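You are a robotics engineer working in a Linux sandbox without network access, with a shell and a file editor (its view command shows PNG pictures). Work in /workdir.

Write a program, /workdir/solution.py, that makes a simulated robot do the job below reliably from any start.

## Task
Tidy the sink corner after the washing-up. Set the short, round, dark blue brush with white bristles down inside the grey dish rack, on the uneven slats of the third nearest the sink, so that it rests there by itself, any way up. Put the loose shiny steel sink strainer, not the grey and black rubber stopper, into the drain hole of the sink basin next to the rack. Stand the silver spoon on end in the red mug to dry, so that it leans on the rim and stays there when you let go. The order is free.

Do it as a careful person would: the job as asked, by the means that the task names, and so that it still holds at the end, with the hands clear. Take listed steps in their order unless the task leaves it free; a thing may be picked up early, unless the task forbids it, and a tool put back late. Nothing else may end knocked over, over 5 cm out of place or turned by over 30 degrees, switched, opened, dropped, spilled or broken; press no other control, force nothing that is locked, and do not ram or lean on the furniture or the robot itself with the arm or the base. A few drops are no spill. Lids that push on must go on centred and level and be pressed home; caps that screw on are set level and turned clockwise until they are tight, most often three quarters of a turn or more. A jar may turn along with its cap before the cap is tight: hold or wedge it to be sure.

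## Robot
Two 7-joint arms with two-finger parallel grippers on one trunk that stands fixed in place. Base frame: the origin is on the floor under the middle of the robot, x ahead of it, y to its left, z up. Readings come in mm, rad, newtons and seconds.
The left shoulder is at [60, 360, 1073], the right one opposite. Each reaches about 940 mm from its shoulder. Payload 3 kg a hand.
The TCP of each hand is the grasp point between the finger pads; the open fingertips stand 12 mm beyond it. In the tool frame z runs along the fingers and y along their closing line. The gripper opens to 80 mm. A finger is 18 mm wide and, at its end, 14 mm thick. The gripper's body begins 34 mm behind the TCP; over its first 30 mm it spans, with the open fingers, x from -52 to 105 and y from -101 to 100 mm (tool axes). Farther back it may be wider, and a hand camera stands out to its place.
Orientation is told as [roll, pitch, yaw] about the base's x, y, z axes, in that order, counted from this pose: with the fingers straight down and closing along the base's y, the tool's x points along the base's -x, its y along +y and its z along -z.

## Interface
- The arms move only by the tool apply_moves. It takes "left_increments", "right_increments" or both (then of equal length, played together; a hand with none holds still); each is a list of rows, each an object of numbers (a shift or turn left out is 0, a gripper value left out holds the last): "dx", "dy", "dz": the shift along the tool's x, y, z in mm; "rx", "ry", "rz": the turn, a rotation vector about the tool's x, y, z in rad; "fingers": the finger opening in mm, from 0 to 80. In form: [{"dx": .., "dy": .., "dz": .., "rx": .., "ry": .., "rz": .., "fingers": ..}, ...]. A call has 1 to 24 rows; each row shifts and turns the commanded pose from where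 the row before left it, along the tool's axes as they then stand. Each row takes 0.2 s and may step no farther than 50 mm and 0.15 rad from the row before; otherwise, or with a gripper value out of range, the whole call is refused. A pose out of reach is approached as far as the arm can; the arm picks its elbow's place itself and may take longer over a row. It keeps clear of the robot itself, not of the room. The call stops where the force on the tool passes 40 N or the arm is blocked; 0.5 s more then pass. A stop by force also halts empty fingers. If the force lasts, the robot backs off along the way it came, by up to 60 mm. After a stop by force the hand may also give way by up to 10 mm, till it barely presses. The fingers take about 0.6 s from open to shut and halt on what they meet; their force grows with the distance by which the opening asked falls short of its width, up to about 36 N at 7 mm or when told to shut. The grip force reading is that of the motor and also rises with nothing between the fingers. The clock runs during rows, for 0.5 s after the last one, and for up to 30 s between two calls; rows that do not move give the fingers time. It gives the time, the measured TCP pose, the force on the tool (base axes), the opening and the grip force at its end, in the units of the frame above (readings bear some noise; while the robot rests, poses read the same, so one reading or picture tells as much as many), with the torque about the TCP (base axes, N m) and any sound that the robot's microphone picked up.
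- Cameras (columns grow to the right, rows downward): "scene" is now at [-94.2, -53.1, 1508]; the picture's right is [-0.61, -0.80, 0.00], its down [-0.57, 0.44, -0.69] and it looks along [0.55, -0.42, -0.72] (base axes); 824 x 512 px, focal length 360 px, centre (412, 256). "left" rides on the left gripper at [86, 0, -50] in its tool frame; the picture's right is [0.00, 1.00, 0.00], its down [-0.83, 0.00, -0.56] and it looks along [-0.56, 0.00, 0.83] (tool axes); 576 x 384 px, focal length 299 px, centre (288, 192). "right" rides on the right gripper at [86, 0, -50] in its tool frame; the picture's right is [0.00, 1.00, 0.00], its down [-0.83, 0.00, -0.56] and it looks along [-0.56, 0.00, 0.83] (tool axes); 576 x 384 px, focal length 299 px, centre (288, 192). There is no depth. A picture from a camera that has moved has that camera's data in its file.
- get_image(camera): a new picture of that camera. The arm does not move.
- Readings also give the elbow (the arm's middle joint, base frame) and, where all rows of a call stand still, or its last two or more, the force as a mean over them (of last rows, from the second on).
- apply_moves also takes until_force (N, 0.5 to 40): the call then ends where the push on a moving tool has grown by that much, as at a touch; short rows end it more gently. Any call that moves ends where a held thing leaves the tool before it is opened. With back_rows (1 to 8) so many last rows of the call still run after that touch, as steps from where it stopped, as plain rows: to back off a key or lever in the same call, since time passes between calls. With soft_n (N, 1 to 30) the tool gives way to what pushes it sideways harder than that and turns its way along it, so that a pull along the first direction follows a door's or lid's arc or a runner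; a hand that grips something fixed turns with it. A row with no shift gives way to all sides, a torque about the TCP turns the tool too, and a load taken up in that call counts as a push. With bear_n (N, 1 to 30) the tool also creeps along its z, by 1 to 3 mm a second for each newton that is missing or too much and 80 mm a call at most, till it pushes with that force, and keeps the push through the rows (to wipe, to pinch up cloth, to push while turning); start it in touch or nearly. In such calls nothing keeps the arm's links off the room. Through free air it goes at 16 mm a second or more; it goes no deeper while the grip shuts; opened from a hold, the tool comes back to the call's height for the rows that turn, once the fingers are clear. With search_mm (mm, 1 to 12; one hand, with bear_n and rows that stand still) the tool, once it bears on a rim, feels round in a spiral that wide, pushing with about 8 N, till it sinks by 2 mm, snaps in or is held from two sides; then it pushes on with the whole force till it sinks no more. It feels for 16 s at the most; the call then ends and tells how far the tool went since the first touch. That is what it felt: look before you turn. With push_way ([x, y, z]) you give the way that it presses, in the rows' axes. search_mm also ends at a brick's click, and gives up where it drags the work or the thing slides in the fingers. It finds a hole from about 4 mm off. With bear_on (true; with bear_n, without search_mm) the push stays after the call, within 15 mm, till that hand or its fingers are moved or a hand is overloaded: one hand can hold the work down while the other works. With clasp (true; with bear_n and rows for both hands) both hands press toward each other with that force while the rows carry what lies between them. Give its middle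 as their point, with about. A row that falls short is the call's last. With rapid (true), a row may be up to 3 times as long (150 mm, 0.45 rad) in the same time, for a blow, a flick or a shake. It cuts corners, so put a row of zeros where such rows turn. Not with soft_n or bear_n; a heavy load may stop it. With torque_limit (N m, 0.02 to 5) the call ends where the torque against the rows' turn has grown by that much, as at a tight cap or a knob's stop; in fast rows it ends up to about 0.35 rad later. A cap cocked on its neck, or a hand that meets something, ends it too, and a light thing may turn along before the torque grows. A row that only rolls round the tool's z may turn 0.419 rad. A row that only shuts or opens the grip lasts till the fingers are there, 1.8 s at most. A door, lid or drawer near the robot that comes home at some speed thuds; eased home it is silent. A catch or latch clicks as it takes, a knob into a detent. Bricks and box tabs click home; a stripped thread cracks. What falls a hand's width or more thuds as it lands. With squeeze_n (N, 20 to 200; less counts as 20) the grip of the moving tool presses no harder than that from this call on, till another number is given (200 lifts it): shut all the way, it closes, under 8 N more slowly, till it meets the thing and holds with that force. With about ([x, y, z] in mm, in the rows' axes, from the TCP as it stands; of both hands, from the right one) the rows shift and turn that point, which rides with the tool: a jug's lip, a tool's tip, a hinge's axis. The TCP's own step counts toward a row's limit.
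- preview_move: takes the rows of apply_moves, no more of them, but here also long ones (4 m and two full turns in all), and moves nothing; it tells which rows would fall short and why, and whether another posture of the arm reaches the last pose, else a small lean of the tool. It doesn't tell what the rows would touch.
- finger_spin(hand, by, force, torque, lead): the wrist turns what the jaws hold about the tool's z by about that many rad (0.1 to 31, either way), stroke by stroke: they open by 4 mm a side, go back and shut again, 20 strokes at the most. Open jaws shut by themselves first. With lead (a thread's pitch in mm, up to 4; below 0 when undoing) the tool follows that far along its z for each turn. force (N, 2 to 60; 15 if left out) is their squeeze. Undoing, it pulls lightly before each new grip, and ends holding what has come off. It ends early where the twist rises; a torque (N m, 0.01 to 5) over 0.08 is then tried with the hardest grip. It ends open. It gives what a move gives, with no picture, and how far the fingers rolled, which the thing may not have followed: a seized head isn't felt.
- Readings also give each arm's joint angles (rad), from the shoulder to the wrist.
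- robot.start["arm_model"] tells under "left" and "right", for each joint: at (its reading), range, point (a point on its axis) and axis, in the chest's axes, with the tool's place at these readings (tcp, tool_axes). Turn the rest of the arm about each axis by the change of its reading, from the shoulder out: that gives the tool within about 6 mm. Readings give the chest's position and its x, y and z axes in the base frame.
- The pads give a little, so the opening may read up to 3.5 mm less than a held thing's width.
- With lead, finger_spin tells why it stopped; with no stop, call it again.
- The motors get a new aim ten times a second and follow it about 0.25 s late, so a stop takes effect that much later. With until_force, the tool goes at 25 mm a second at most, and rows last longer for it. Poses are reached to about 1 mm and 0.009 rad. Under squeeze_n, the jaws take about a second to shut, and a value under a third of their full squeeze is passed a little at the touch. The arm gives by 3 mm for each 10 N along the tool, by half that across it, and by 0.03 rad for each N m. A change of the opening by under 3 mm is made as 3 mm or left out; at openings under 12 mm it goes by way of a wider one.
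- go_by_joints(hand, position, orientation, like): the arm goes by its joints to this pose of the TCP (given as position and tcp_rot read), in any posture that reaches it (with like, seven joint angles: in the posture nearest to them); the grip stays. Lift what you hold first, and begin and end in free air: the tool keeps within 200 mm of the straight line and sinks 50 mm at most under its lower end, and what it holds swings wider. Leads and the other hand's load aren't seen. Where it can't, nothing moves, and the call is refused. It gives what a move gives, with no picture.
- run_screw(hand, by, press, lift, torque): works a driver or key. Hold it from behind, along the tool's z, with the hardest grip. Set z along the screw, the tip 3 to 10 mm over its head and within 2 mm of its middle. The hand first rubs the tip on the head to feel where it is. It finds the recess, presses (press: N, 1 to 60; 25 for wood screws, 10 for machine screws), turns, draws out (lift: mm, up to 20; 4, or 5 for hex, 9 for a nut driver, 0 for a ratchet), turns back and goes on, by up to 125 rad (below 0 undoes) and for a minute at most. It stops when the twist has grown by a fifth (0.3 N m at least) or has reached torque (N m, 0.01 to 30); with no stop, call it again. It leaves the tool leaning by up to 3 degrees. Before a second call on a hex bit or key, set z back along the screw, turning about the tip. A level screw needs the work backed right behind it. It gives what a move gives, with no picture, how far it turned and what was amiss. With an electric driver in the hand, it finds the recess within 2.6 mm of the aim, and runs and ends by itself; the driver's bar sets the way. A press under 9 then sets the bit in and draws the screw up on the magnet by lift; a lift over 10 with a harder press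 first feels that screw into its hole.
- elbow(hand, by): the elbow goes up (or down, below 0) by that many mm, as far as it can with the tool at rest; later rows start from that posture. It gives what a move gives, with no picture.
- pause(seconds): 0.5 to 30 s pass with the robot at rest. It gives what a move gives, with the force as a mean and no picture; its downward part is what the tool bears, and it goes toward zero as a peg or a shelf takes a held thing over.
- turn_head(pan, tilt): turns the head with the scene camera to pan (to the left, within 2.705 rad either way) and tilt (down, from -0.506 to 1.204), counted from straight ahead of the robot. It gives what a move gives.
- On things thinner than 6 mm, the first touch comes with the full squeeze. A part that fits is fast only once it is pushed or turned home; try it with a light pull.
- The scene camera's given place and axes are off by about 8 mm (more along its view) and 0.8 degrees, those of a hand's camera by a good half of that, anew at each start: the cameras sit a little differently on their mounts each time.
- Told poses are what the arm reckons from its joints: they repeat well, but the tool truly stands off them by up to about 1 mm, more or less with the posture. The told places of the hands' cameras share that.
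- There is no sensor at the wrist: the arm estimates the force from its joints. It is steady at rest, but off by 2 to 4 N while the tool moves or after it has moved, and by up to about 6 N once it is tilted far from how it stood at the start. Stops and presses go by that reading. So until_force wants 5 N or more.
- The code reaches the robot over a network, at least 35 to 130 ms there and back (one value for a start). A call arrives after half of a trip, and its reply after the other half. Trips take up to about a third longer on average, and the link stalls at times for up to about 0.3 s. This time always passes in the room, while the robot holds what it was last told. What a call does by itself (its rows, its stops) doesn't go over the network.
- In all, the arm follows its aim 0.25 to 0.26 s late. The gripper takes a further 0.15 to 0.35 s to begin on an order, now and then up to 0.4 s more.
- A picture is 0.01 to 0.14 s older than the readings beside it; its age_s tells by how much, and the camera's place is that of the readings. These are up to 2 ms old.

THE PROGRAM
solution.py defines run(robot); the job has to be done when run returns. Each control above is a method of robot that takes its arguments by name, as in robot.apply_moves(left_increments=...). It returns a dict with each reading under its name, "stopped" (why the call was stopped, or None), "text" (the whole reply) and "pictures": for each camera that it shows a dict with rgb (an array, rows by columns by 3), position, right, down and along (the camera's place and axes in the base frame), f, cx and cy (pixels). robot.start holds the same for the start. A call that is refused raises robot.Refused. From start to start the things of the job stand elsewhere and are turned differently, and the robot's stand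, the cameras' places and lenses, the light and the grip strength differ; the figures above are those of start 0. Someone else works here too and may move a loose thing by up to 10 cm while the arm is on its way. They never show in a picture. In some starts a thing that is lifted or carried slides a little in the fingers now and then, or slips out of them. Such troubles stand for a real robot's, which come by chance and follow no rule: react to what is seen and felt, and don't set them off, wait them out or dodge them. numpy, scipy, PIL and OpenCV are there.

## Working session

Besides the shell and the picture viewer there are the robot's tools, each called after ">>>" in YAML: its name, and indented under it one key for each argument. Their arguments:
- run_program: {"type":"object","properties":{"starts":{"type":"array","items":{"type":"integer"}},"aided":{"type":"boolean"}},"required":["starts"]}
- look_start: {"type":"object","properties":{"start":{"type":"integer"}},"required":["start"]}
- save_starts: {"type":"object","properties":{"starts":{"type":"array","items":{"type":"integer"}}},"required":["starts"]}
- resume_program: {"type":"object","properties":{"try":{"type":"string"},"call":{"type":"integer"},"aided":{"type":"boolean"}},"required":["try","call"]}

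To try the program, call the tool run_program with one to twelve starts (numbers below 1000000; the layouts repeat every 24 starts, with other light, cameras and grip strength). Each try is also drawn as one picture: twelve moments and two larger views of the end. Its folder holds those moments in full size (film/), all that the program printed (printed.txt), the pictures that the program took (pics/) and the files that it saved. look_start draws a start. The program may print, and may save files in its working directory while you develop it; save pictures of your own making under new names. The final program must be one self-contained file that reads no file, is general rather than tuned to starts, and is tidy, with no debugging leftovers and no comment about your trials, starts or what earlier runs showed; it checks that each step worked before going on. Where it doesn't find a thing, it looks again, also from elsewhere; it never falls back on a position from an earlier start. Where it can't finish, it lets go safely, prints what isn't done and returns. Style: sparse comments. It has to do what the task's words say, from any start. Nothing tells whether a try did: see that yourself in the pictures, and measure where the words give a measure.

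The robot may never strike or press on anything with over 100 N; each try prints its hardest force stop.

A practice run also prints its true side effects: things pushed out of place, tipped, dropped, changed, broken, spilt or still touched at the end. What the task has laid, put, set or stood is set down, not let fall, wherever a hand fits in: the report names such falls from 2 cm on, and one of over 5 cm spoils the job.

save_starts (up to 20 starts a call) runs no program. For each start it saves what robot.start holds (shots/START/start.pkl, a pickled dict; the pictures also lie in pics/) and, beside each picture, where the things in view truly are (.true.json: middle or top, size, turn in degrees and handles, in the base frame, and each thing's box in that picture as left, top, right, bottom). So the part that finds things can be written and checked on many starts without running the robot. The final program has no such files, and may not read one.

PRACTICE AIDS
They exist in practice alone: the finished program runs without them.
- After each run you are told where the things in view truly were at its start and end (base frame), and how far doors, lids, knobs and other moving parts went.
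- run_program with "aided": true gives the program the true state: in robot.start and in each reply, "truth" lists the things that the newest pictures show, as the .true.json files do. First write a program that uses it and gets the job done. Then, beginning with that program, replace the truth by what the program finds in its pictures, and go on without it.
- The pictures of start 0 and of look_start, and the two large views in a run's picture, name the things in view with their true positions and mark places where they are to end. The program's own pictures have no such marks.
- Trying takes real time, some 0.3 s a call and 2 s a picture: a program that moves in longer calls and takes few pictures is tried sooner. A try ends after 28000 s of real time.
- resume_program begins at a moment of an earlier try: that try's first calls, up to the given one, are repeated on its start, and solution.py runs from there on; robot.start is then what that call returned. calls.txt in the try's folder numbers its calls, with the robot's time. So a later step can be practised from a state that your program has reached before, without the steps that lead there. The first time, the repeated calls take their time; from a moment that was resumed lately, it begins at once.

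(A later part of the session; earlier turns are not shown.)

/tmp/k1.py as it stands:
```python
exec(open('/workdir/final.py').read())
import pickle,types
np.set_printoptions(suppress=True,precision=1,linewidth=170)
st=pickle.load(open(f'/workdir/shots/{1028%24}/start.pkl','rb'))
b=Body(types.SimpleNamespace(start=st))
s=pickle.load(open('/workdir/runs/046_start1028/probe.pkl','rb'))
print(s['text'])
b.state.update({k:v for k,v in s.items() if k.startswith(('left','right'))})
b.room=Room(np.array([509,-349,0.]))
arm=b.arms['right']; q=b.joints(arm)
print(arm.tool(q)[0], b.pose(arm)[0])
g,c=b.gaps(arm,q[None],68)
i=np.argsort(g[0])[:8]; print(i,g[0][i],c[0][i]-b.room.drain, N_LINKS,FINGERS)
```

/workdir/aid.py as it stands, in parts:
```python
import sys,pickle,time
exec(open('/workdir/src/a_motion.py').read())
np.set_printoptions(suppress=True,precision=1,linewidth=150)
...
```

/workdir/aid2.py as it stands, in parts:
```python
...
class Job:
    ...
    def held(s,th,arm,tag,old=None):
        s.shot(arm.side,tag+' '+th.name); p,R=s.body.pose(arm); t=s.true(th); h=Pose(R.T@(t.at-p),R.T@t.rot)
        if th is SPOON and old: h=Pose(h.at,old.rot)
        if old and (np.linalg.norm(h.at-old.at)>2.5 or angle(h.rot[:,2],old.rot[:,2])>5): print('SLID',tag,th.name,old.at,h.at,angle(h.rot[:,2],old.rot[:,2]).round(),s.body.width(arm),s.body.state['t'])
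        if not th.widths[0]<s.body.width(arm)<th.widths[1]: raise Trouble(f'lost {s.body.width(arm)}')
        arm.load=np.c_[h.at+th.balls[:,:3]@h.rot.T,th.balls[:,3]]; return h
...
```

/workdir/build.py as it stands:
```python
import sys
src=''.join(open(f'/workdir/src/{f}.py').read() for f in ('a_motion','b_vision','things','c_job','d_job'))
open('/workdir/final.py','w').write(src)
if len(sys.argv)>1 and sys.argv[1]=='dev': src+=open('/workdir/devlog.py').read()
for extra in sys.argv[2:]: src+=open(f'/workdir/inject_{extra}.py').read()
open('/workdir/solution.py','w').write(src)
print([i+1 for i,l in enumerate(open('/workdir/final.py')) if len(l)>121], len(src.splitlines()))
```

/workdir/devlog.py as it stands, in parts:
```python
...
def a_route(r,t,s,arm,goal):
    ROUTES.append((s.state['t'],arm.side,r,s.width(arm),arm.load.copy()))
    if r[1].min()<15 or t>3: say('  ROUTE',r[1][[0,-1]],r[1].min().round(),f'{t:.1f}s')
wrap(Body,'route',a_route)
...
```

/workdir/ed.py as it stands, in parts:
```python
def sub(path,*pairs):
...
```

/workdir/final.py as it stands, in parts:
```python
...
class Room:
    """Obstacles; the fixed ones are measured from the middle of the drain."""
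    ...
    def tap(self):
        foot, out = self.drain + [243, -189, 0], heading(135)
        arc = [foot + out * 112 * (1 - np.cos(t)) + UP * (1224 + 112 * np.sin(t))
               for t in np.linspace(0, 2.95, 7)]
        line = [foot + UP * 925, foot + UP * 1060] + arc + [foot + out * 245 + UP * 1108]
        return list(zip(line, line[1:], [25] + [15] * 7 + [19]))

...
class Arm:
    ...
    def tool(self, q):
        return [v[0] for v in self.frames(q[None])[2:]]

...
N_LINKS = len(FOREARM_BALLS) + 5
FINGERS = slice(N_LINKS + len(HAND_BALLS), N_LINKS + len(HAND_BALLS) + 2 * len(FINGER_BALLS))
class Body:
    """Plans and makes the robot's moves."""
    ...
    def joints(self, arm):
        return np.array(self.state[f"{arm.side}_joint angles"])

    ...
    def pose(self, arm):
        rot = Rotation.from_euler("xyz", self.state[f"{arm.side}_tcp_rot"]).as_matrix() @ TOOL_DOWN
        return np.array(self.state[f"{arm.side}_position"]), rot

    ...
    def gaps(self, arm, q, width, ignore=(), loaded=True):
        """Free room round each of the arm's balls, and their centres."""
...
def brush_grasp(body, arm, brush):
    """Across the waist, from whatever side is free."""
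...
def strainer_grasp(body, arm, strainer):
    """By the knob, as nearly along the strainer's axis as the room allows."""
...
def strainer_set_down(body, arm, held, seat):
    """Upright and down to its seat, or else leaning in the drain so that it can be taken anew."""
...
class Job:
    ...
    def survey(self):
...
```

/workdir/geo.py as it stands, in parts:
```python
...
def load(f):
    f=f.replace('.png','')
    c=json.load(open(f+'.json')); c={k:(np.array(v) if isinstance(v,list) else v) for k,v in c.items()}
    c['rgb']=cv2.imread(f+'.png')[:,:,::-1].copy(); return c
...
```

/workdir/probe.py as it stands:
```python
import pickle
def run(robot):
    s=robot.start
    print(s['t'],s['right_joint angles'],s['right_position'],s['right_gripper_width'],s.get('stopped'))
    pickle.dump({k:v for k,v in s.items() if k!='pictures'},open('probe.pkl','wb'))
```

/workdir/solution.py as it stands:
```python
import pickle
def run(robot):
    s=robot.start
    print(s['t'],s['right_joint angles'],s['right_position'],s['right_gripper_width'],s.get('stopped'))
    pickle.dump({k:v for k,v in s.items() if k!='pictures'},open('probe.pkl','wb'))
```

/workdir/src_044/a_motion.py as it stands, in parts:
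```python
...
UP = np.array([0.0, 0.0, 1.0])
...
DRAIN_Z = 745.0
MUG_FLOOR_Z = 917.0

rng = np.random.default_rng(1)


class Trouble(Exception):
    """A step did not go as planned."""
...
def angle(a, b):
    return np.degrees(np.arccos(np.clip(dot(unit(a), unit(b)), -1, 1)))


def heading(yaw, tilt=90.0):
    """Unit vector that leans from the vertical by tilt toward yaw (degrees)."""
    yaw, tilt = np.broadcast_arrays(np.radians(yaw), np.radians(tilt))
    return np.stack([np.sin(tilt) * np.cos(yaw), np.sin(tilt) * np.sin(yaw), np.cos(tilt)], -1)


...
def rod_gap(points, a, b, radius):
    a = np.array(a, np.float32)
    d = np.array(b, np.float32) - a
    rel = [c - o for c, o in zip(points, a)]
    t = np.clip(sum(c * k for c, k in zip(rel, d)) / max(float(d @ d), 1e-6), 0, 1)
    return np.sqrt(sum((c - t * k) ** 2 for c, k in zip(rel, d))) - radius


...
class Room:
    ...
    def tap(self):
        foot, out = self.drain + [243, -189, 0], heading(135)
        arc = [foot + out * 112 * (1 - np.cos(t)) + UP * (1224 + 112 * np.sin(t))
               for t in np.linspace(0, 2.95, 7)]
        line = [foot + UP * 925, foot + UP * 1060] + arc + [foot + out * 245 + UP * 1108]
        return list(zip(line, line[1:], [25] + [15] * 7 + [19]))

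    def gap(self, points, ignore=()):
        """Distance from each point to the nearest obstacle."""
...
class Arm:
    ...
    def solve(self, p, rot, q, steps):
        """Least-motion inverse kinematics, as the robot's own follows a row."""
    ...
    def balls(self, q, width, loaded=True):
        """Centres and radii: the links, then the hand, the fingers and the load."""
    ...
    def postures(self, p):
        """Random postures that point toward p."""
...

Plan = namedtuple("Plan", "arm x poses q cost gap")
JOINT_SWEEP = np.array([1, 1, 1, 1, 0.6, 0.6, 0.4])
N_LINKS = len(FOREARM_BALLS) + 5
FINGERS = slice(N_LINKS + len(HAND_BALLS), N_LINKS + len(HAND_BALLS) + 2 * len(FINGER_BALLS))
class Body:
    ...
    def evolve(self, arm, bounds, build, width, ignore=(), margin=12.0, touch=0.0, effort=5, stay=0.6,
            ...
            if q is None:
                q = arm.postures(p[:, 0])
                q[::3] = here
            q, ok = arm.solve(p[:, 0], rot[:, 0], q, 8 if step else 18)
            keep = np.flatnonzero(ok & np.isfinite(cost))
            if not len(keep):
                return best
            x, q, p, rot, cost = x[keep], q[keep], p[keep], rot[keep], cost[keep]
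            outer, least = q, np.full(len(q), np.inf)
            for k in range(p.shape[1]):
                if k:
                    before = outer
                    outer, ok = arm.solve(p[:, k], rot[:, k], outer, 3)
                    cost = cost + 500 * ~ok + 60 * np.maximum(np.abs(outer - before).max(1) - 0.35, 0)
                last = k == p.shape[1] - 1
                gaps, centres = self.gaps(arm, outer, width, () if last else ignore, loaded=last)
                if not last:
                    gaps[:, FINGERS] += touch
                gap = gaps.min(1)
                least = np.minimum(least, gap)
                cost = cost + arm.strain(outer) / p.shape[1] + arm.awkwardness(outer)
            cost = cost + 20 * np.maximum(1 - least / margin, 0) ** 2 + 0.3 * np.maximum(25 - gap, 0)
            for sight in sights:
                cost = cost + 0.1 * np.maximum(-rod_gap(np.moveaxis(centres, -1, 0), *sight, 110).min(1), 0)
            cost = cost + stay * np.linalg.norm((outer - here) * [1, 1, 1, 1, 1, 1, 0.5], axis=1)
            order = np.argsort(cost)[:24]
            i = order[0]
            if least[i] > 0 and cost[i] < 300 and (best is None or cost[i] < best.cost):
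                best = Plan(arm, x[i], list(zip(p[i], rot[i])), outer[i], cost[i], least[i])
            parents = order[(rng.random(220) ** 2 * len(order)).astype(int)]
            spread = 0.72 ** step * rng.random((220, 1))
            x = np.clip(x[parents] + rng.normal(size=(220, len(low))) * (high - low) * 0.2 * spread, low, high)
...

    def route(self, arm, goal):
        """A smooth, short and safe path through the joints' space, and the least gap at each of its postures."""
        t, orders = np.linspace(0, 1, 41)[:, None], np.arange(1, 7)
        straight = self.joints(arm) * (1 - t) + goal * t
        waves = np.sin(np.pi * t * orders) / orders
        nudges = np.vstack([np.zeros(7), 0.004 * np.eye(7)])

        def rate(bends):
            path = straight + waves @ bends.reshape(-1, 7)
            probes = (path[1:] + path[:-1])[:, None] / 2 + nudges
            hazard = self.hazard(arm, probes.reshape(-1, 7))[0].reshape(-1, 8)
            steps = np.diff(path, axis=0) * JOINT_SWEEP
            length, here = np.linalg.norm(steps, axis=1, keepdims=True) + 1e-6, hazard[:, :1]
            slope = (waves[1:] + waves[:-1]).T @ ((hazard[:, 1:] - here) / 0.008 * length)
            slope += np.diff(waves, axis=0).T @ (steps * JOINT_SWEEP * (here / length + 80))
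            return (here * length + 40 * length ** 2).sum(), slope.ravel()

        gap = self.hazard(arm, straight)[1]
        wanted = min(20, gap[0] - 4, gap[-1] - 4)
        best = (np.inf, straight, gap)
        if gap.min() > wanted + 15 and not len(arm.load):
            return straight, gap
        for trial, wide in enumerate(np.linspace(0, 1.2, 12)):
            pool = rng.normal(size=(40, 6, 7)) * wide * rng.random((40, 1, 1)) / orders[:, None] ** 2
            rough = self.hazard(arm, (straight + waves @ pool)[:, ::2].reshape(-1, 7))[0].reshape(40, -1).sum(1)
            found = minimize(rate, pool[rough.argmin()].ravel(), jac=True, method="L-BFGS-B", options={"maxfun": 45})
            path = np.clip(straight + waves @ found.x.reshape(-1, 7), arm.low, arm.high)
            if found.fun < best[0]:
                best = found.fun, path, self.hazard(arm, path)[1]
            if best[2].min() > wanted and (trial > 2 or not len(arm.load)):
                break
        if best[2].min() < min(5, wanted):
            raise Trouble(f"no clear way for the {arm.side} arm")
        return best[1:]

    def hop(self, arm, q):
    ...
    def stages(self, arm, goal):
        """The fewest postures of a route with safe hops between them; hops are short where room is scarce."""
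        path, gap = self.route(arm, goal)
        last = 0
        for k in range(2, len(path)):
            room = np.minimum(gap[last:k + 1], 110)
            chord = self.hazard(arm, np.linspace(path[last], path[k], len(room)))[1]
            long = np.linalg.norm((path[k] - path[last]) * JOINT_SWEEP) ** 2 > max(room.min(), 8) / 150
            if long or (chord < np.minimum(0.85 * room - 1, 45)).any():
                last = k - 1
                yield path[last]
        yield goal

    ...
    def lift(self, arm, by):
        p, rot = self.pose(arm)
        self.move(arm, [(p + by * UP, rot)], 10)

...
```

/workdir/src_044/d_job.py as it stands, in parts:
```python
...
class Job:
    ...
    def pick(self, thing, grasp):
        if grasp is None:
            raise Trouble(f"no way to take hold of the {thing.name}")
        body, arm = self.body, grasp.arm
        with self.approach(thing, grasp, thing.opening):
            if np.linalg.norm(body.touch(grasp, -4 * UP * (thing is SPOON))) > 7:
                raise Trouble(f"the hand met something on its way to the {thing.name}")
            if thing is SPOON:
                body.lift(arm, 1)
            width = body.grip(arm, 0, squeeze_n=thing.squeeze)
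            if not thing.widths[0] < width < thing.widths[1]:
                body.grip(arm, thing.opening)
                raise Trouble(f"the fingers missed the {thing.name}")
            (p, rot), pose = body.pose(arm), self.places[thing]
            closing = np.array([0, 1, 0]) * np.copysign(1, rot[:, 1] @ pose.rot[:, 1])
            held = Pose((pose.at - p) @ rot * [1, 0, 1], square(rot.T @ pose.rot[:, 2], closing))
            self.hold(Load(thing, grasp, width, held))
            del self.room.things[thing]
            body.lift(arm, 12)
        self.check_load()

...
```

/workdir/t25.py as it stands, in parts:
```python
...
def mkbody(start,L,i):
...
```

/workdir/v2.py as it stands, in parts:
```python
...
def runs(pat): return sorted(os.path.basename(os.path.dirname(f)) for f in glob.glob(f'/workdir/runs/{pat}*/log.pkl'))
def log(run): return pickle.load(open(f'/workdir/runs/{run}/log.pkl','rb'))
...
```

>>> resume_program:
  try: "045_start1028"
  call: 81

```text
start 1028: the program ran to its end; ended at 142 s after 0 calls; force stops 0; side effects: none; picture: runs/050_start1028/film.png
truly, at the start (base frame, mm): palm brush middle [767.0, -301.0, 958.0], turned -6.0 degrees; dish rack top [619.0, 14.0, 941.0], turned -90.0 degrees; basket strainer middle [771.0, -395.0, 951.0], turned -89.0 degrees; basket drain hole top [509.0, -349.0, 728.0], turned -90.0 degrees; spoon middle [305.0, 212.0, 919.0], turned 82.0 degrees; pull-down spray head middle [586.0, -369.0, 1147.0], slid to -0.0 (shut 0.0, open 75.0); spray button middle [590.0, -385.0, 1134.0], slid to -0.0 (shut 0.0, open 2.0); tap spout middle [691.0, -471.0, 1252.0], turned to -45.1 degrees (shut -45.0, open 48.0); dish rack middle [639.0, 115.0, 979.0], turned -90.0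 degrees; rack cutlery cup middle [812.0, -8.0, 969.0], turned -90.0 degrees; mug middle [291.0, -49.0, 957.0], turned 76.0 degrees; tap lever middle [699.0, -621.0, 990.0], turned to -0.0 degrees (shut 0.0, open 42.0); disposer stopper middle [742.0, -176.0, 930.0], turned -90.0 degrees; brush soap button middle [772.0, -254.0, 957.0], slid to -0.0 (shut 0.0, open 6.0); tap heat knob middle [752.0, -616.0, 991.0], turned to -0.0 degrees (shut 0.0, open 90.0); ribbed drip mat middle [731.0, -552.0, 923.0], turned -90.0 degrees
truly, at the end (base frame, mm): palm brush middle [598.0, 12.0, 970.0], turned 1.0 degrees; basket strainer middle [771.0, -395.0, 951.0], turned -89.0 degrees; basket drain hole top [509.0, -349.0, 728.0], turned -90.0 degrees; spoon middle [305.0, 212.0, 919.0], turned 82.0 degrees; round sponge middle [731.0, -752.0, 957.0]; tap lever middle [699.0, -621.0, 990.0], turned to -0.0 degrees (shut 0.0, open 42.0); tap heat knob middle [752.0, -616.0, 991.0], turned to -0.0 degrees (shut 0.0, open 90.0); bottle brush middle [789.0, -749.0, 943.0], turned -95.0 degrees; wand sponge head middle [830.0, -692.0, 970.0]; dish wand middle [831.0, -767.0, 939.0], turned 81.0 degrees; wand cap middle [831.0, -900.0, 943.0], turned 89.0 degrees; tap spout middle [691.0, -471.0, 1252.0], turned to -45.1 degrees (shut -45.0, open 48.0); soap dispenser middle [772.0, -1047.0, 968.0], turned -90.0 degrees; tea towel middle [431.0, 425.0, 913.0], its own corners [[305.0, 515.0, 911.0], [303.0, 509.0, 913.0], [313.0, 510.0, 914.0], [314.0, 513.0, 916.0]], 26% lying open; ribbed drip mat middle [731.0, -552.0, 923.0], turned -90.0 degrees; pull-down spray head middle [586.0, -369.0, 1147.0], slid to -0.0 (shut 0.0, open 75.0)
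truly, parts that move: pull-down spray head slides from 0 (shut) to 75 (open) mm: -0 at the start, -0 to -0 on the way, -0 at the end; spray button slides from 0 (shut) to 2 (open) mm: -0 at the start, -0 to -0 on the way, -0 at the end; tap spout turns from -45 (shut) to 48 (open) degrees: -45.1 at the start, -45.1 to -45.1 on the way, -45.1 at the end; tap lever turns from 0 (shut) to 42 (open) degrees: -0 at the start, -0 to -0 on the way, -0 at the end; brush soap button slides from 0 (shut) to 6 (open) mm: -0 at the start, -0 to -0 on the way, -0 at the end; tap heat knob turns from 0 (shut) to 90 (open) degrees: -0 at the start, -0 to -0 on the way, -0 at the end
142.0 [-1.866, 0.723, 1.368, 1.822, -0.939, 0.225, -2.231] [641.8, -807.8, 1202.2] 74.5 None
```

>>> resume_program:
  try: "045_start1028"
  call: 82

```text
start 1028: the program ran to its end; ended at 143 s after 0 calls; force stops 0; side effects: none; picture: runs/051_start1028/film.png
truly, at the start (base frame, mm): palm brush middle [767.0, -301.0, 958.0], turned -6.0 degrees; dish rack top [619.0, 14.0, 941.0], turned -90.0 degrees; basket strainer middle [771.0, -395.0, 951.0], turned -89.0 degrees; basket drain hole top [509.0, -349.0, 728.0], turned -90.0 degrees; spoon middle [305.0, 212.0, 919.0], turned 82.0 degrees; pull-down spray head middle [586.0, -369.0, 1147.0], slid to -0.0 (shut 0.0, open 75.0); spray button middle [590.0, -385.0, 1134.0], slid to -0.0 (shut 0.0, open 2.0); tap spout middle [691.0, -471.0, 1252.0], turned to -45.1 degrees (shut -45.0, open 48.0); dish rack middle [639.0, 115.0, 979.0], turned -90.0 degrees; rack cutlery cup middle [812.0, -8.0, 969.0], turned -90.0 degrees; mug middle [291.0, -49.0, 957.0], turned 76.0 degrees; tap lever middle [699.0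, -621.0, 990.0], turned to -0.0 degrees (shut 0.0, open 42.0); disposer stopper middle [742.0, -176.0, 930.0], turned -90.0 degrees; brush soap button middle [772.0, -254.0, 957.0], slid to -0.0 (shut 0.0, open 6.0); tap heat knob middle [752.0, -616.0, 991.0], turned to -0.0 degrees (shut 0.0, open 90.0); ribbed drip mat middle [731.0, -552.0, 923.0], turned -90.0 degrees
truly, at the end (base frame, mm): palm brush middle [598.0, 12.0, 970.0], turned 1.0 degrees; basket strainer middle [771.0, -395.0, 951.0], turned -89.0 degrees; basket drain hole top [509.0, -349.0, 728.0], turned -90.0 degrees; spoon middle [305.0, 212.0, 919.0], turned 82.0 degrees; tap lever middle [699.0, -621.0, 990.0], turned to -0.0 degrees (shut 0.0, open 42.0); tap heat knob middle [752.0, -616.0, 991.0], turned to -0.0 degrees (shut 0.0, open 90.0); wand sponge head middle [830.0, -692.0, 970.0]; round sponge middle [731.0, -752.0, 957.0]; bottle brush middle [789.0, -749.0, 943.0], turned -95.0 degrees; ribbed drip mat middle [731.0, -552.0, 923.0], turned -90.0 degrees; tap spout middle [691.0, -471.0, 1252.0], turned to -45.1 degrees (shut -45.0, open 48.0); dish wand middle [831.0, -767.0, 939.0], turned 81.0 degrees; pull-down spray head middle [586.0, -369.0, 1147.0], slid to -0.0 (shut 0.0, open 75.0); tea towel middle [431.0, 425.0, 913.0], its own corners [[305.0, 515.0, 911.0], [303.0, 509.0, 913.0], [313.0, 510.0, 914.0], [314.0, 513.0, 916.0]], 26% lying open
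truly, parts that move: pull-down spray head slides from 0 (shut) to 75 (open) mm: -0 at the start, -0 to -0 on the way, -0 at the end; spray button slides from 0 (shut) to 2 (open) mm: -0 at the start, -0 to -0 on the way, -0 at the end; tap spout turns from -45 (shut) to 48 (open) degrees: -45.1 at the start, -45.1 to -45.1 on the way, -45.1 at the end; tap lever turns from 0 (shut) to 42 (open) degrees: -0 at the start, -0 to -0 on the way, -0 at the end; brush soap button slides from 0 (shut) to 6 (open) mm: -0 at the start, -0 to -0 on the way, -0 at the end; tap heat knob turns from 0 (shut) to 90 (open) degrees: -0 at the start, -0 to -0 on the way, -0 at the end
143.1 [-1.667, 0.834, 1.382, 1.932, -1.038, 0.33, -2.293] [710.7, -637.9, 1113.2] 74.5 None
```

```bash
cd /workdir && python build.py && cat >> /tmp/k1.py <<'E'
a=np.array([-1.667,0.834,1.382,1.932,-1.038,0.33,-2.293])
for k in np.arange(0,8,0.5):
    qq=a+(q-a)*k; g,c=b.gaps(arm,qq[None],74.5); print(k,arm.tool(qq)[0]-b.room.drain,g.min().round(1),g.argmin())
E
python /tmp/k1.py | tail -16
```

```text
[] 1739
0.0 [ 201.4 -289.5 1112.9] 24.1 32
0.5 [ 206.2 -265.3 1101.9] 8.4 32
1.0 [ 210.  -240.7 1091.2] -0.2 49
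1.5 [ 212.8 -215.8 1080.8] -7.8 49
2.0 [ 214.5 -190.7 1070.8] 14.1 49
2.5 [ 215.2 -165.3 1061.1] -1.4 34
3.0 [ 214.8 -139.9 1051.7] -24.6 34
3.5 [ 213.4 -114.4 1042.7] -14.3 34
4.0 [ 210.8  -88.8 1034. ] 11.4 34
4.5 [ 207.2  -63.3 1025.7] 21.7 38
5.0 [ 202.5  -37.9 1017.8] 14.1 38
5.5 [ 196.7  -12.6 1010.2] 0.3 41
6.0 [ 189.8   12.4 1003. ] -16.3 41
6.5 [181.9  37.2 996.2] -31.5 41
7.0 [172.9  61.7 989.7] -47.5 42
7.5 [162.9  85.8 983.7] -65.0 42
```

```bash
cd /workdir && cp probe.py solution.py
```

```text
(no output)
```

>>> resume_program:
  try: "045_start1026"
  call: 112

```text
start 1026: the program ran to its end; ended at 192 s after 0 calls; force stops 0; side effects: strainer is still touched; tap head is still touched; picture: runs/052_start1026/film.png
truly, at the start (base frame, mm): palm brush middle [917.0, -351.0, 958.0], turned -6.0 degrees; dish rack top [769.0, -36.0, 941.0], turned -90.0 degrees; basket strainer middle [921.0, -445.0, 951.0], turned -89.0 degrees; basket drain hole top [659.0, -399.0, 728.0], turned -90.0 degrees; spoon middle [481.0, 79.0, 919.0], turned 60.0 degrees; pull-down spray head middle [736.0, -419.0, 1147.0], slid to -0.0 (shut 0.0, open 75.0); tap spout middle [841.0, -521.0, 1252.0], turned to -45.1 degrees (shut -45.0, open 48.0); mug middle [461.0, -107.0, 957.0], turned 35.0 degrees; dish rack middle [789.0, 65.0, 979.0], turned -90.0 degrees
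truly, at the end (base frame, mm): palm brush middle [745.0, -35.0, 971.0], turned 5.0 degrees; dish rack top [769.0, -36.0, 941.0], turned -90.0 degrees; basket strainer middle [908.0, -454.0, 946.0], turned -131.0 degrees; basket drain hole top [659.0, -399.0, 728.0], turned -90.0 degrees; spoon middle [481.0, 79.0, 919.0], turned 60.0 degrees; ribbed drip mat middle [881.0, -602.0, 923.0], turned -90.0 degrees; disposer stopper middle [892.0, -226.0, 930.0], turned -90.0 degrees; pull-down spray head middle [736.0, -419.0, 1147.0], slid to -0.0 (shut 0.0, open 75.0); wand sponge head middle [980.0, -742.0, 970.0]; bottle brush middle [938.0, -799.0, 943.0], turned -96.0 degrees; tap spout middle [841.0, -521.0, 1252.0], turned to -45.0 degrees (shut -45.0, open 48.0); round sponge middle [881.0, -802.0, 957.0]; dish wand middle [981.0, -817.0, 939.0], turned 81.0 degrees; rack cutlery cup middle [962.0, -58.0, 969.0], turned -90.0 degrees
truly, parts that move: pull-down spray head slides from 0 (shut) to 75 (open) mm: -0 at the start, -0 to -0 on the way, -0 at the end; tap spout turns from -45 (shut) to 48 (open) degrees: -45.1 at the start, -45.1 to -45 on the way, -45 at the end; brush soap button slides from 0 (shut) to 6 (open) mm: -0 at the start, -0 to -0 on the way, -0 at the end; tap heat knob turns from 0 (shut) to 90 (open) degrees: -0 at the start, -0 to -0 on the way, -0 at the end
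191.6 [-0.827, 1.288, 1.147, 1.203, -1.25, 0.578, 1.14] [910.5, -469.9, 962.1] 15.1 stopped in row 2 (right hand): the arm was blocked (forearm on something outside); the commanded pose is now the measured one
```

```bash
cd /workdir && python build.py
```

```text
[] 1739
```

```bash
cd /workdir && cat > /tmp/k2.py <<'E'
exec(open('/workdir/final.py').read())
import pickle,types
np.set_printoptions(suppress=True,precision=1,linewidth=170)
st=pickle.load(open(f'/workdir/shots/{1026%24}/start.pkl','rb'))
b=Body(types.SimpleNamespace(start=st))
s=pickle.load(open('/workdir/runs/052_start1026/probe.pkl','rb'))
print(s['text'])
b.state.update({k:v for k,v in s.items() if k.startswith(('left','right'))})
b.room=Room(np.array([659,-399,0.]))
arm=b.arms['right']; q=b.joints(arm)
print(arm.tool(q)[0], b.pose(arm)[0])
g,c=b.gaps(arm,q[None],15)
i=np.argsort(g[0,:15])[:8]; print(i,g[0][i],c[0][i]-b.room.drain, N_LINKS,FINGERS)
for r in b.room.tap(): print(r[0]-b.room.drain,r[1]-b.room.drain,r[2])
E
python /tmp/k2.py; ls runs/052_start1026/film
```

```text
t: 191.6
left_position: [280.0, 600.4, 1220.3]
left_tcp_rot: [0.0, 0.0, 0.0]
left_wrist_force: [-2.0, -1.2, 0.4]
left_torque: [0.1, -0.22, 0.06]
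left_gripper_width: 79.9
left_gripper_force: 0.1
left_joint angles: [0.339, -1.082, -0.656, 2.297, -0.583, 1.784, -0.147]
left_elbow: [-156.9, 490.3, 1279.0]
right_position: [910.5, -469.9, 962.1]
right_tcp_rot: [0.636, -0.381, -0.941]
right_wrist_force: [0.2, -0.7, 1.4]
right_torque: [0.41, -0.07, 0.28]
right_gripper_width: 15.1
right_gripper_force: 35.7
right_joint angles: [-0.827, 1.288, 1.147, 1.203, -1.25, 0.578, 1.14]
right_elbow: [327.1, -538.9, 1129.0]
right joints allow a turn about the tool's z of: [1.92, -4.712]
the right forearm leant on something, up to 46 N
chest position: [-0.0, -0.0, 1072.9]
chest axes: [[1.0, 0.0, 0.0], [0.0, 1.0, 0.0], [0.0, 0.0, 1.0]]
head pan, tilt: [0.079, 0.752]
hardest press of base, trunk or arm so far: 45 N
stops so far: 1
stopped in row 2 (right hand): the arm was blocked (forearm on something outside); the commanded pose is now the measured one
[ 910.1 -469.2  961.9] [ 910.5 -469.9  962.1]
[12 14 11 13 10  9  2  8] [ -1.5  15.1  22.7  36.8  56.6  95.2 109.3 130.3] [[  31.4  -40.8 1050.5]
 [  82.  -105.4 1090.8]
 [  -5.4  -52.4 1061.5]
 [  53.7 -117.2 1059. ]
 [ -40.4  -69.8 1073. ]
 [ -74.4  -90.9 1085. ]
 [-338.  -161.1 1089.3]
 [-105.2 -122.6 1098.2]] 15 slice(44, 52, None)
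[ 243. -189.  925.] [ 243. -189. 1060.] 25
[ 243. -189. 1060.] [ 243. -189. 1224.] 15
[ 243. -189. 1224.] [ 233.6 -179.6 1276.9] 15
[ 233.6 -179.6 1276.9] [ 207.7 -153.7 1317.2] 15
[ 207.7 -153.7 1317.2] [ 171.4 -117.4 1335.5] 15
[ 171.4 -117.4 1335.5] [ 133.3  -79.3 1327.3] 15
[ 133.3  -79.3 1327.3] [ 102.4  -48.4 1294.7] 15
[ 102.4  -48.4 1294.7] [  86.1  -32.1 1245.3] 15
[  86.1  -32.1 1245.3] [  69.8  -15.8 1108. ] 19
00_0s.png
01_12s.png
02_29s.png
03_49s.png
04_70s.png
05_86s.png
06_99s.png
07_110s.png
08_131s.png
09_157s.png
10_177s.png
11_192s.png
```

View /workdir/runs/052_start1026/film.png

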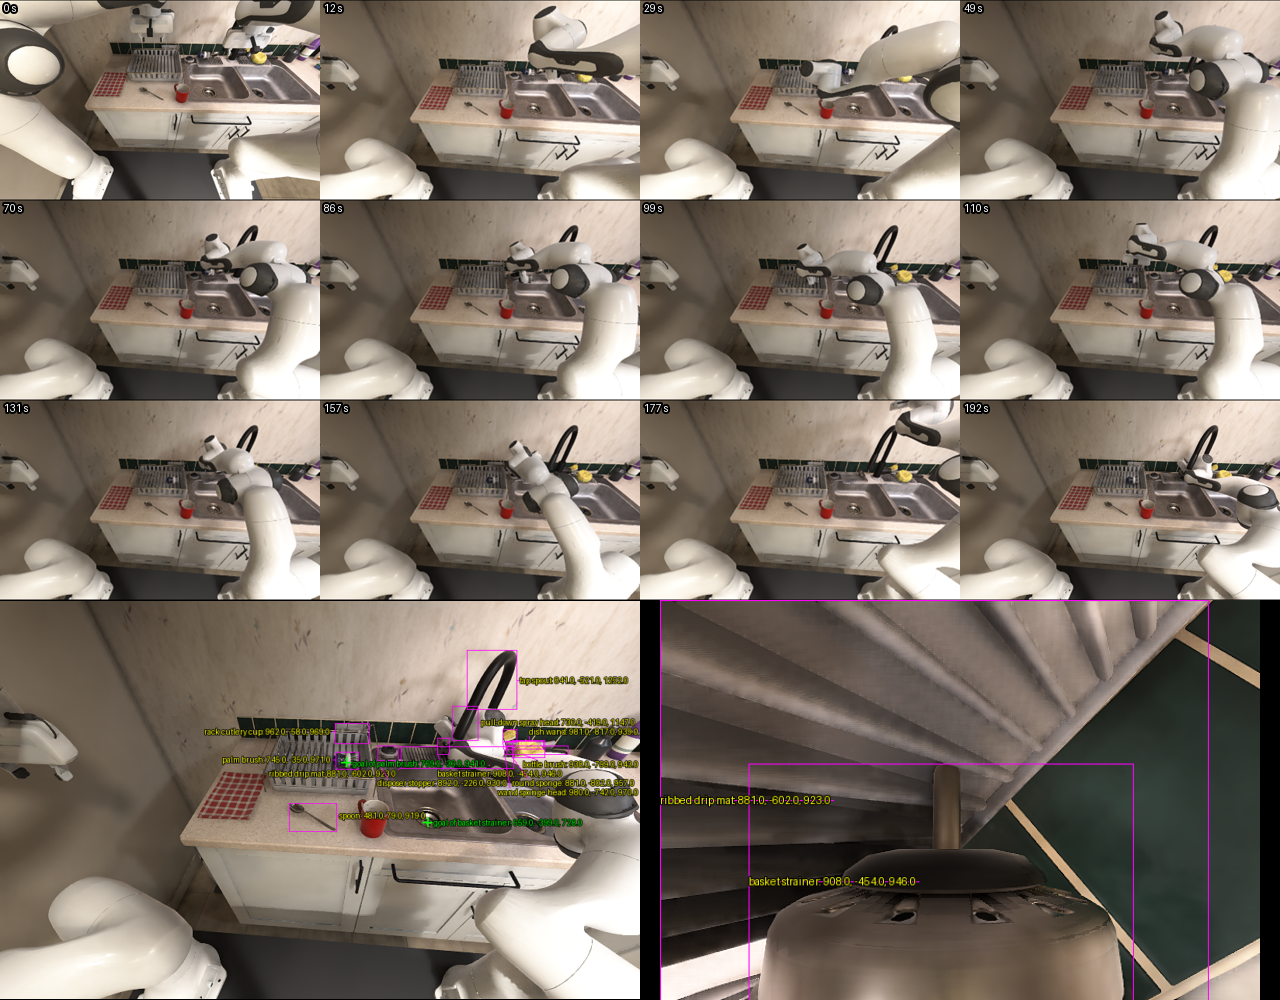

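```bash
cd /workdir && cat > /tmp/e1.py <<'E'
from ed import sub
sub('src/a_motion.py',
(("        gap = self.hazard(arm, straight)[1]\n","        return best[1:]\n"),
'''        best = self.survey(arm, straight)
        wanted = min(20, best.gaps[0] - 4, best.gaps[-1] - 4)
        if best.gaps.min() > wanted + 15 and not len(arm.load):
            return best
        for trial, wide in enumerate(np.linspace(0, 1.2, 12)):
            pool = rng.normal(size=(40, 6, 7)) * wide * rng.random((40, 1, 1)) / orders[:, None] ** 2
            rough = self.hazard(arm, (straight + waves @ pool)[:, ::2].reshape(-1, 7))[0].reshape(40, -1).sum(1)
            found = minimize(rate, pool[rough.argmin()].ravel(), jac=True, method="L-BFGS-B", options={"maxfun": 45})
            bent = self.survey(arm, np.clip(straight + waves @ found.x.reshape(-1, 7), arm.low, arm.high))
            best = min(best, bent, key=lambda route: route.cost + 20 * max(wanted - route.gaps.min(), 0))
            if best.gaps.min() > wanted and (trial > 2 or not len(arm.load)):
                break
        if best.gaps.min() < min(8, wanted):
            raise Trouble(f"no clear way for the {arm.side} arm")
        return best
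'''),
('''    def route(self, arm, goal):
        """A smooth, short and safe path through the joints' space, and the least gap at each of its postures."""
''','''    def survey(self, arm, path):
        """Check a path in steps too short for anything to fit between them."""
        along = np.r_[0, np.cumsum(np.linalg.norm(np.diff(path, axis=0) * JOINT_SWEEP, axis=1) + 1e-9)]
        stops = np.linspace(0, along[-1], int(along[-1] / 0.025) + 2)
        path = np.stack([np.interp(stops, along, joint) for joint in path.T], 1)
        hazard, gaps = self.hazard(arm, path)
        return Route(path, gaps, along[-1] * (hazard.mean() + along[-1]))

    def route(self, arm, goal):
        """A smooth, short and safe path through the joints' space."""
'''),
("        path, gap = self.route(arm, goal)\n","        path, gaps, _ = self.route(arm, goal)\n"),
("np.minimum(gap[last:k + 1], 110)","np.minimum(gaps[last:k + 1], 110)"),
('Plan = namedtuple("Plan", "arm x poses q cost gap")\n','Plan = namedtuple("Plan", "arm x poses q cost gap")\nRoute = namedtuple("Route", "path gaps cost")\n'),
)
E
cat ed.py; PYTHONPATH=/workdir python /tmp/e1.py; sed -i 's/self\.survey(arm/self.trace(arm/; s/def survey(self, arm, path)/def trace(self, arm, path)/' src/a_motion.py; sed -n '/def trace/,/def travel/p' src/a_motion.py; cat v2.py | head -30
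```

```text
def sub(path,*pairs):
    path='/workdir/'+path; s=open(path).read()
    for a,b in pairs:
        if isinstance(a,tuple):
            i=s.index(a[0]); j=s.index(a[1],i) if a[1] else len(s); s=s[:i]+b+s[j:]
        else:
            assert a in s,(path,a); s=s.replace(a,b)
    open(path,'w').write(s)
    def trace(self, arm, path):
        """Check a path in steps too short for anything to fit between them."""
        along = np.r_[0, np.cumsum(np.linalg.norm(np.diff(path, axis=0) * JOINT_SWEEP, axis=1) + 1e-9)]
        stops = np.linspace(0, along[-1], int(along[-1] / 0.025) + 2)
        path = np.stack([np.interp(stops, along, joint) for joint in path.T], 1)
        hazard, gaps = self.hazard(arm, path)
        return Route(path, gaps, along[-1] * (hazard.mean() + along[-1]))

    def route(self, arm, goal):
        """A smooth, short and safe path through the joints' space."""
        t, orders = np.linspace(0, 1, 41)[:, None], np.arange(1, 7)
        straight = self.joints(arm) * (1 - t) + goal * t
        waves = np.sin(np.pi * t * orders) / orders
        nudges = np.vstack([np.zeros(7), 0.004 * np.eye(7)])

        def rate(bends):
            path = straight + waves @ bends.reshape(-1, 7)
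            probes = (path[1:] + path[:-1])[:, None] / 2 + nudges
            hazard = self.hazard(arm, probes.reshape(-1, 7))[0].reshape(-1, 8)
            steps = np.diff(path, axis=0) * JOINT_SWEEP
            length, here = np.linalg.norm(steps, axis=1, keepdims=True) + 1e-6, hazard[:, :1]
            slope = (waves[1:] + waves[:-1]).T @ ((hazard[:, 1:] - here) / 0.008 * length)
            slope += np.diff(waves, axis=0).T @ (steps * JOINT_SWEEP * (here / length + 80))
            return (here * length + 40 * length ** 2).sum(), slope.ravel()

        best = self.trace(arm, straight)
        wanted = min(20, best.gaps[0] - 4, best.gaps[-1] - 4)
        if best.gaps.min() > wanted + 15 and not len(arm.load):
            return best
        for trial, wide in enumerate(np.linspace(0, 1.2, 12)):
            pool = rng.normal(size=(40, 6, 7)) * wide * rng.random((40, 1, 1)) / orders[:, None] ** 2
            rough = self.hazard(arm, (straight + waves @ pool)[:, ::2].reshape(-1, 7))[0].reshape(40, -1).sum(1)
            found = minimize(rate, pool[rough.argmin()].ravel(), jac=True, method="L-BFGS-B", options={"maxfun": 45})
            bent = self.trace(arm, np.clip(straight + waves @ found.x.reshape(-1, 7), arm.low, arm.high))
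            best = min(best, bent, key=lambda route: route.cost + 20 * max(wanted - route.gaps.min(), 0))
            if best.gaps.min() > wanted and (trial > 2 or not len(arm.load)):
                break
        if best.gaps.min() < min(8, wanted):
            raise Trouble(f"no clear way for the {arm.side} arm")
        return best
        return best[1:]

    def hop(self, arm, q):
        p, rot = arm.tool(q)
        rpy = Rotation.from_matrix(rot @ TOOL_DOWN).as_euler("xyz")
        return self.call("go_by_joints", hand=arm.side, position=p.tolist(), orientation=rpy.tolist(),
                         like=q.tolist())["stopped"]

    def stages(self, arm, goal):
        """The fewest postures of a route with safe hops between them; hops are short where room is scarce."""
        path, gaps, _ = self.route(arm, goal)
        last = 0
        for k in range(2, len(path)):
            room = np.minimum(gaps[last:k + 1], 110)
            chord = self.hazard(arm, np.linspace(path[last], path[k], len(room)))[1]
            long = np.linalg.norm((path[k] - path[last]) * JOINT_SWEEP) ** 2 > max(room.min(), 8) / 150
            if long or (chord < np.minimum(0.85 * room - 1, 45)).any():
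                last = k - 1
                yield path[last]
        yield goal

    def travel(self, arm, goal):
import sys,pickle,time,glob,os
for f in ('a_motion','b_vision','things','c_job','d_job'): exec(open(f'/workdir/src/{f}.py').read())
np.set_printoptions(suppress=True,precision=1,linewidth=170)
def runs(pat): return sorted(os.path.basename(os.path.dirname(f)) for f in glob.glob(f'/workdir/runs/{pat}*/log.pkl'))
def log(run): return pickle.load(open(f'/workdir/runs/{run}/log.pkl','rb'))
def toolpose(e):
    s=e['state']; c=e['cam']; return np.array(s[c+'_position']),Rotation.from_euler('xyz',s[c+'_tcp_rot']).as_matrix()@TOOL_DOWN
def pic(L,i):
    e=L['log'][i]; c=e['cam']; m=e['mount'] if c=='scene' else [x['mount'] for x in L['log'] if x['cam']==c][-1]
    return Picture({k:(np.array(v) if isinstance(v,list) else v) for k,v in e['pic'].items()},m,finger_corners(*toolpose(e),e['state'][c+'_gripper_width']) if c!='scene' else ())
def tagged(L,w): return [i for i,e in enumerate(L['log']) if w in e['tag']]
def draw(P,shape=None,pose=None,scale=1.,g=.7,txt=''):
    rgb=np.asarray(P.data['rgb']); im=cv2.resize((255*np.clip(rgb[:,:,::-1]/np.percentile(rgb,99.5),0,1)**g).astype(np.uint8),None,fx=scale,fy=scale,interpolation=cv2.INTER_CUBIC if scale>1 else cv2.INTER_AREA)
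    if shape:
        for _,f,look in shape.seen(P.eye,pose[0][None],pose[1][None],True):
            for p in P.project(pose[0]+look.points@f[0].T)*scale:
                if np.abs(p).max()<5000: cv2.circle(im,(int(p[0]),int(p[1])),1,(0,255,0),-1)
    cv2.putText(im,txt,(3,12),0,.45,(0,255,255),1); return im
def overlay(P,shape,pose,half=70,size=288,g=.6,txt=''):
    pose=Pose(*pose[:2]); uv=P.project(pose.at); z=(pose.at-P.eye)@P.axes[:,2]; s=size/(2*half*P.f/max(z,60))
    M=np.array([[-s,0,size/2+s*(uv[0]-.5)],[0,-s,size/2+s*(uv[1]-.5)]])
    rgb=np.asarray(P.data['rgb']); im=cv2.warpAffine((255*np.clip(rgb[:,:,::-1]/np.percentile(rgb,99),0,1)**g).astype(np.uint8),M,(size,size),flags=cv2.INTER_CUBIC)
    for _,f,look in shape.seen(P.eye,pose.at[None],pose.rot[None],True) if shape else ():
        for p in (P.project(pose.at+look.points@f[0].T)-.5)@M[:,:2].T+M[:,2]:
            if 0<=p[0]<size-1 and 0<=p[1]<size-1: im[int(round(p[1])),int(round(p[0]))]=(0,255,0)
    cv2.putText(im,txt,(3,12),0,.4,(0,255,255),1)
    return im
def sheet(ims,cols=6):
    ims=list(ims); h,w=ims[0].shape[:2]; ims=[cv2.resize(i,(w,h)) for i in ims]
    while len(ims)%cols: ims.append(ims[0]*0)
```

```bash
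cd /workdir && python - <<'E'
from ed import sub
sub('src/a_motion.py',("        return best\n        return best[1:]\n","        return best\n"))
sub('devlog.py',("if r[1].min()<15 or t>3","if r[1].min()<17 or t>3"))
E
cat > t40.py <<'E'
exec(open('t25.py').read().split("if __name__")[0])
R=runs('04')+runs('039')
seen=set()
def tap_fat(self):
    foot, out = self.drain + [243, -189, 0], heading(135)
    arc = [foot + out * 112 * (1 - np.cos(t)) + UP * (1212 + 112 * np.sin(t)) for t in np.linspace(0, 2.95, 7)]
    line = [foot + UP * 925, foot + UP * 1060] + arc + [foot + out * 245 + UP * 1096]
    return list(zip(line, line[1:], [25] + [15] * 7 + [19]))
old=Room.tap
for run in R:
    L=log(run); key=tuple((L['D'][:2]/25).round())
    if key in seen: continue
    seen.add(key); start=int(run.split('start')[1])
    ii=[i for i,e in enumerate(L['log']) if 'confirm' in e['tag']]
    out=[]
    for name,thing,planner in (('brush',BRUSH,brush_grasp),('strainer',STRAINER,strainer_grasp)):
        i=[i for i in ii if name in L['log'][i]['tag']]
        if not i: i=ii
        i=i[0]-1
        b,pl=mkbody(start,L,i)
        if thing not in pl: continue
        arm=b.arms['right']
        for tap in (old,tap_fat):
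            Room.tap=tap
            for _ in range(1):
                p=planner(b,arm,pl[thing])
                if not p: out.append('NONE'); continue
                q=p.q[None]
                mins=[]
                for pos,rot in p.poses[::-1]:
                    q,_=arm.solve(pos[None],rot[None],q,5)
                    c,r=arm.balls(q,thing.opening)
                    w=np.moveaxis(c,-1,0)
                    mins.append(min((rod_gap(w,*rod)-r).min() for rod in old(b.room)))
                w=np.moveaxis(c+12*UP,-1,0); lifted=min((rod_gap(w,*rod)-r).min() for rod in old(b.room))
                out.append(f'{name[0]} c{p.cost:.0f} g{p.gap:.0f} tap{min(mins):.0f}/{lifted:.0f}')
    print(run,L['D'][:2].round(),out,flush=True)
E
time python t40.py
```

```text
040_start123 [ 509. -599.] ['b c4 g7 tap33/39', 'b c4 g7 tap36/44', 's c11 g7 tap15/21', 's c9 g9 tap19/29']
041_start128 [ 509. -548.] ['b c4 g9 tap28/29', 'b c3 g8 tap24/24', 's c11 g9 tap12/14', 's c7 g9 tap30/34']
041_start129 [ 559. -399.] ['b c3 g8 tap20/21', 'b c3 g8 tap10/12', 's c11 g9 tap14/14', 's c7 g9 tap9/10']
041_start131 [ 509. -448.] ['b c4 g8 tap19/20', 'b c4 g7 tap33/46', 's c11 g9 tap17/23', 's c21 g1 tap41/51']
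042_start140 [ 508. -347.] ['b c4 g8 tap18/18', 'b c4 g8 tap16/17', 's c12 g9 tap11/13', 's c15 g6 tap8/16']
042_start142 [ 558. -498.] ['b c4 g8 tap39/40', 'b c4 g8 tap41/42', 's c8 g8 tap19/22', 's c12 g7 tap6/8']
042_start143 [ 559. -199.] ['b c3 g9 tap19/20', 'b c3 g9 tap21/22', 's c20 g4 tap4/6', 's c14 g8 tap7/9']
042_start144 [ 559. -548.] ['b c4 g8 tap44/44', 'b c4 g8 tap46/47', 's c12 g9 tap17/18', 's c11 g9 tap14/19']
042_start145 [ 509. -499.] ['b c2 g9 tap19/20', 'b c2 g9 tap22/23', 's c9 g9 tap16/34', 's c7 g9 tap22/35']
042_start148 [ 658. -297.] ['b c4 g8 tap24/25', 'b c3 g8 tap8/9', 'NONE', 'NONE']
042_start149 [ 608. -348.] ['b c4 g7 tap29/29', 'b c4 g7 tap29/30', 's c28 g3 tap3/6', 's c25 g3 tap4/8']
042_start158 [ 657. -401.] ['b c5 g8 tap50/50', 'b c3 g8 tap34/35', 'NONE', 'NONE']
real	0m43.734s
user	0m42.797s
sys	0m0.970s
```

```bash
cd /workdir && python - <<'E'
from ed import sub
sub('src/a_motion.py',
("[foot + out * 245 + UP * 1108]\n","[foot + out * 246 + UP * (1108 - LIFT)]\n"),
("MUG_FLOOR_Z = 917.0\n","MUG_FLOOR_Z = 917.0\n\nLIFT = 12.0  # a thing is raised this far before the hand draws back\n"),
("""            outer, least = q, np.full(len(q), np.inf)
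""","""            outer, least, links = q, np.inf, np.inf
"""),
("""                least = np.minimum(least, gap)
""","""                least, links = np.minimum(least, gap), np.minimum(links, gaps[:, :N_LINKS].min(1))
"""),
("""0.3 * np.maximum(25 - gap, 0)
""","""0.3 * np.maximum(25 - gap, 0)
            cost = cost + (np.maximum(30 - links, 0) / 6) ** 2
"""))
sub('src/d_job.py',("body.lift(arm, 12)","body.lift(arm, LIFT)"))
E
cat > t40.py <<'E'
exec(open('t25.py').read().split("if __name__")[0])
R=runs('04')+runs('039')
seen=set()
def real(self):
    foot, out = self.drain + [243, -189, 0], heading(135)
    arc = [foot + out * 112 * (1 - np.cos(t)) + UP * (1224 + 112 * np.sin(t)) for t in np.linspace(0, 2.95, 7)]
    line = [foot + UP * 925, foot + UP * 1060] + arc + [foot + out * 245 + UP * 1108]
    return list(zip(line, line[1:], [25] + [15] * 7 + [19]))
def rate(b,arm,p,w0):
    if not p: return 'NONE'
    q=p.q[None]; mins=[]
    for pos,rot in p.poses[::-1]:
        q,_=arm.solve(pos[None],rot[None],q,5)
        c,r=arm.balls(q,w0); w=np.moveaxis(c,-1,0)
        mins.append(functools.reduce(np.minimum,[rod_gap(w,*rod)-r for rod in real(b.room)])[0])
    m=np.min(mins,0)
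    return f'c{p.cost:.0f} g{p.gap:.0f} L{m[:N_LINKS].min():.0f} H{m[N_LINKS:].min():.0f}'
for run in R:
    L=log(run); key=tuple((L['D'][:2]/25).round())
    if key in seen: continue
    seen.add(key); start=int(run.split('start')[1])
    i=[i for i,e in enumerate(L['log']) if 'confirm' in e['tag']][0]-1
    b,pl=mkbody(start,L,i); arm=b.arms['right']
    out=[rate(b,arm,brush_grasp(b,arm,pl[BRUSH]),70)]
    del b.room.things[BRUSH]
    for _ in range(3):
        p=strainer_grasp(b,arm,pl[STRAINER]); out.append(rate(b,arm,p,STRAINER.opening))
    if p:
        pos,rot=p.poses[0]; held=Pose(rot.T@(pl[STRAINER].at-pos),rot.T@pl[STRAINER].rot)
        out.append('down '+rate(b,arm,strainer_set_down(b,arm,held,angle(held.rot[:,2],-UP)<25),STRAINER.opening))
    print(L['D'][:2].round(),out,flush=True)
E
time python t40.py
```

```text
[ 509. -599.] ['c4 g7 L38 H38', 'c7 g9 L31 H34', 'c7 g9 L36 H32', 'c7 g9 L30 H49', 'down c1 g11 L32 H80']
[ 509. -548.] ['c4 g9 L34 H54', 'c7 g9 L30 H35', 'c7 g9 L30 H40', 'c7 g9 L30 H34', 'down c1 g11 L30 H71']
[ 559. -399.] ['c4 g9 L29 H61', 'c15 g8 L25 H17', 'c17 g5 L18 H5', 'c14 g8 L23 H13', 'down c1 g8 L29 H55']
[ 509. -448.] ['c4 g9 L29 H61', 'c7 g9 L30 H37', 'c7 g9 L30 H34', 'c7 g9 L30 H37', 'down c1 g13 L32 H74']
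[ 508. -347.] ['c4 g9 L28 H70', 'c8 g9 L29 H46', 'c8 g9 L30 H39', 'c7 g9 L29 H45', 'down c1 g8 L30 H33']
[ 558. -498.] ['c4 g8 L38 H80', 'c6 g9 L30 H36', 'c7 g9 L30 H40', 'c6 g9 L30 H36', 'down c1 g12 L35 H31']
[ 559. -199.] ['c3 g10 L29 H57', 'c8 g10 L29 H42', 'c8 g10 L29 H43', 'c12 g15 L24 H57', 'down c2 g8 L32 H43']
[ 559. -548.] ['c4 g8 L42 H57', 'c7 g9 L30 H37', 'c7 g9 L30 H37', 'c7 g9 L30 H36', 'down c1 g11 L32 H71']
[ 509. -499.] ['c2 g9 L32 H42', 'c8 g9 L31 H35', 'c7 g9 L30 H43', 'c6 g9 L30 H41', 'down c1 g12 L29 H37']
[ 658. -297.] ['c5 g8 L30 H71', 'c61 g11 L15 H43', 'c63 g10 L13 H37', 'c65 g9 L12 H34', 'down c16 g7 L32 H33']
[ 608. -348.] ['c5 g6 L29 H51', 'c12 g14 L27 H48', 'c14 g16 L25 H52', 'c11 g14 L27 H44', 'down c1 g8 L31 H31']
[ 657. -401.] ['c5 g7 L33 H39', 'c42 g19 L25 H63', 'c43 g17 L24 H64', 'c43 g17 L25 H62', 'down c11 g7 L31 H45']
real	0m53.774s
user	0m53.313s
sys	0m0.530s
```

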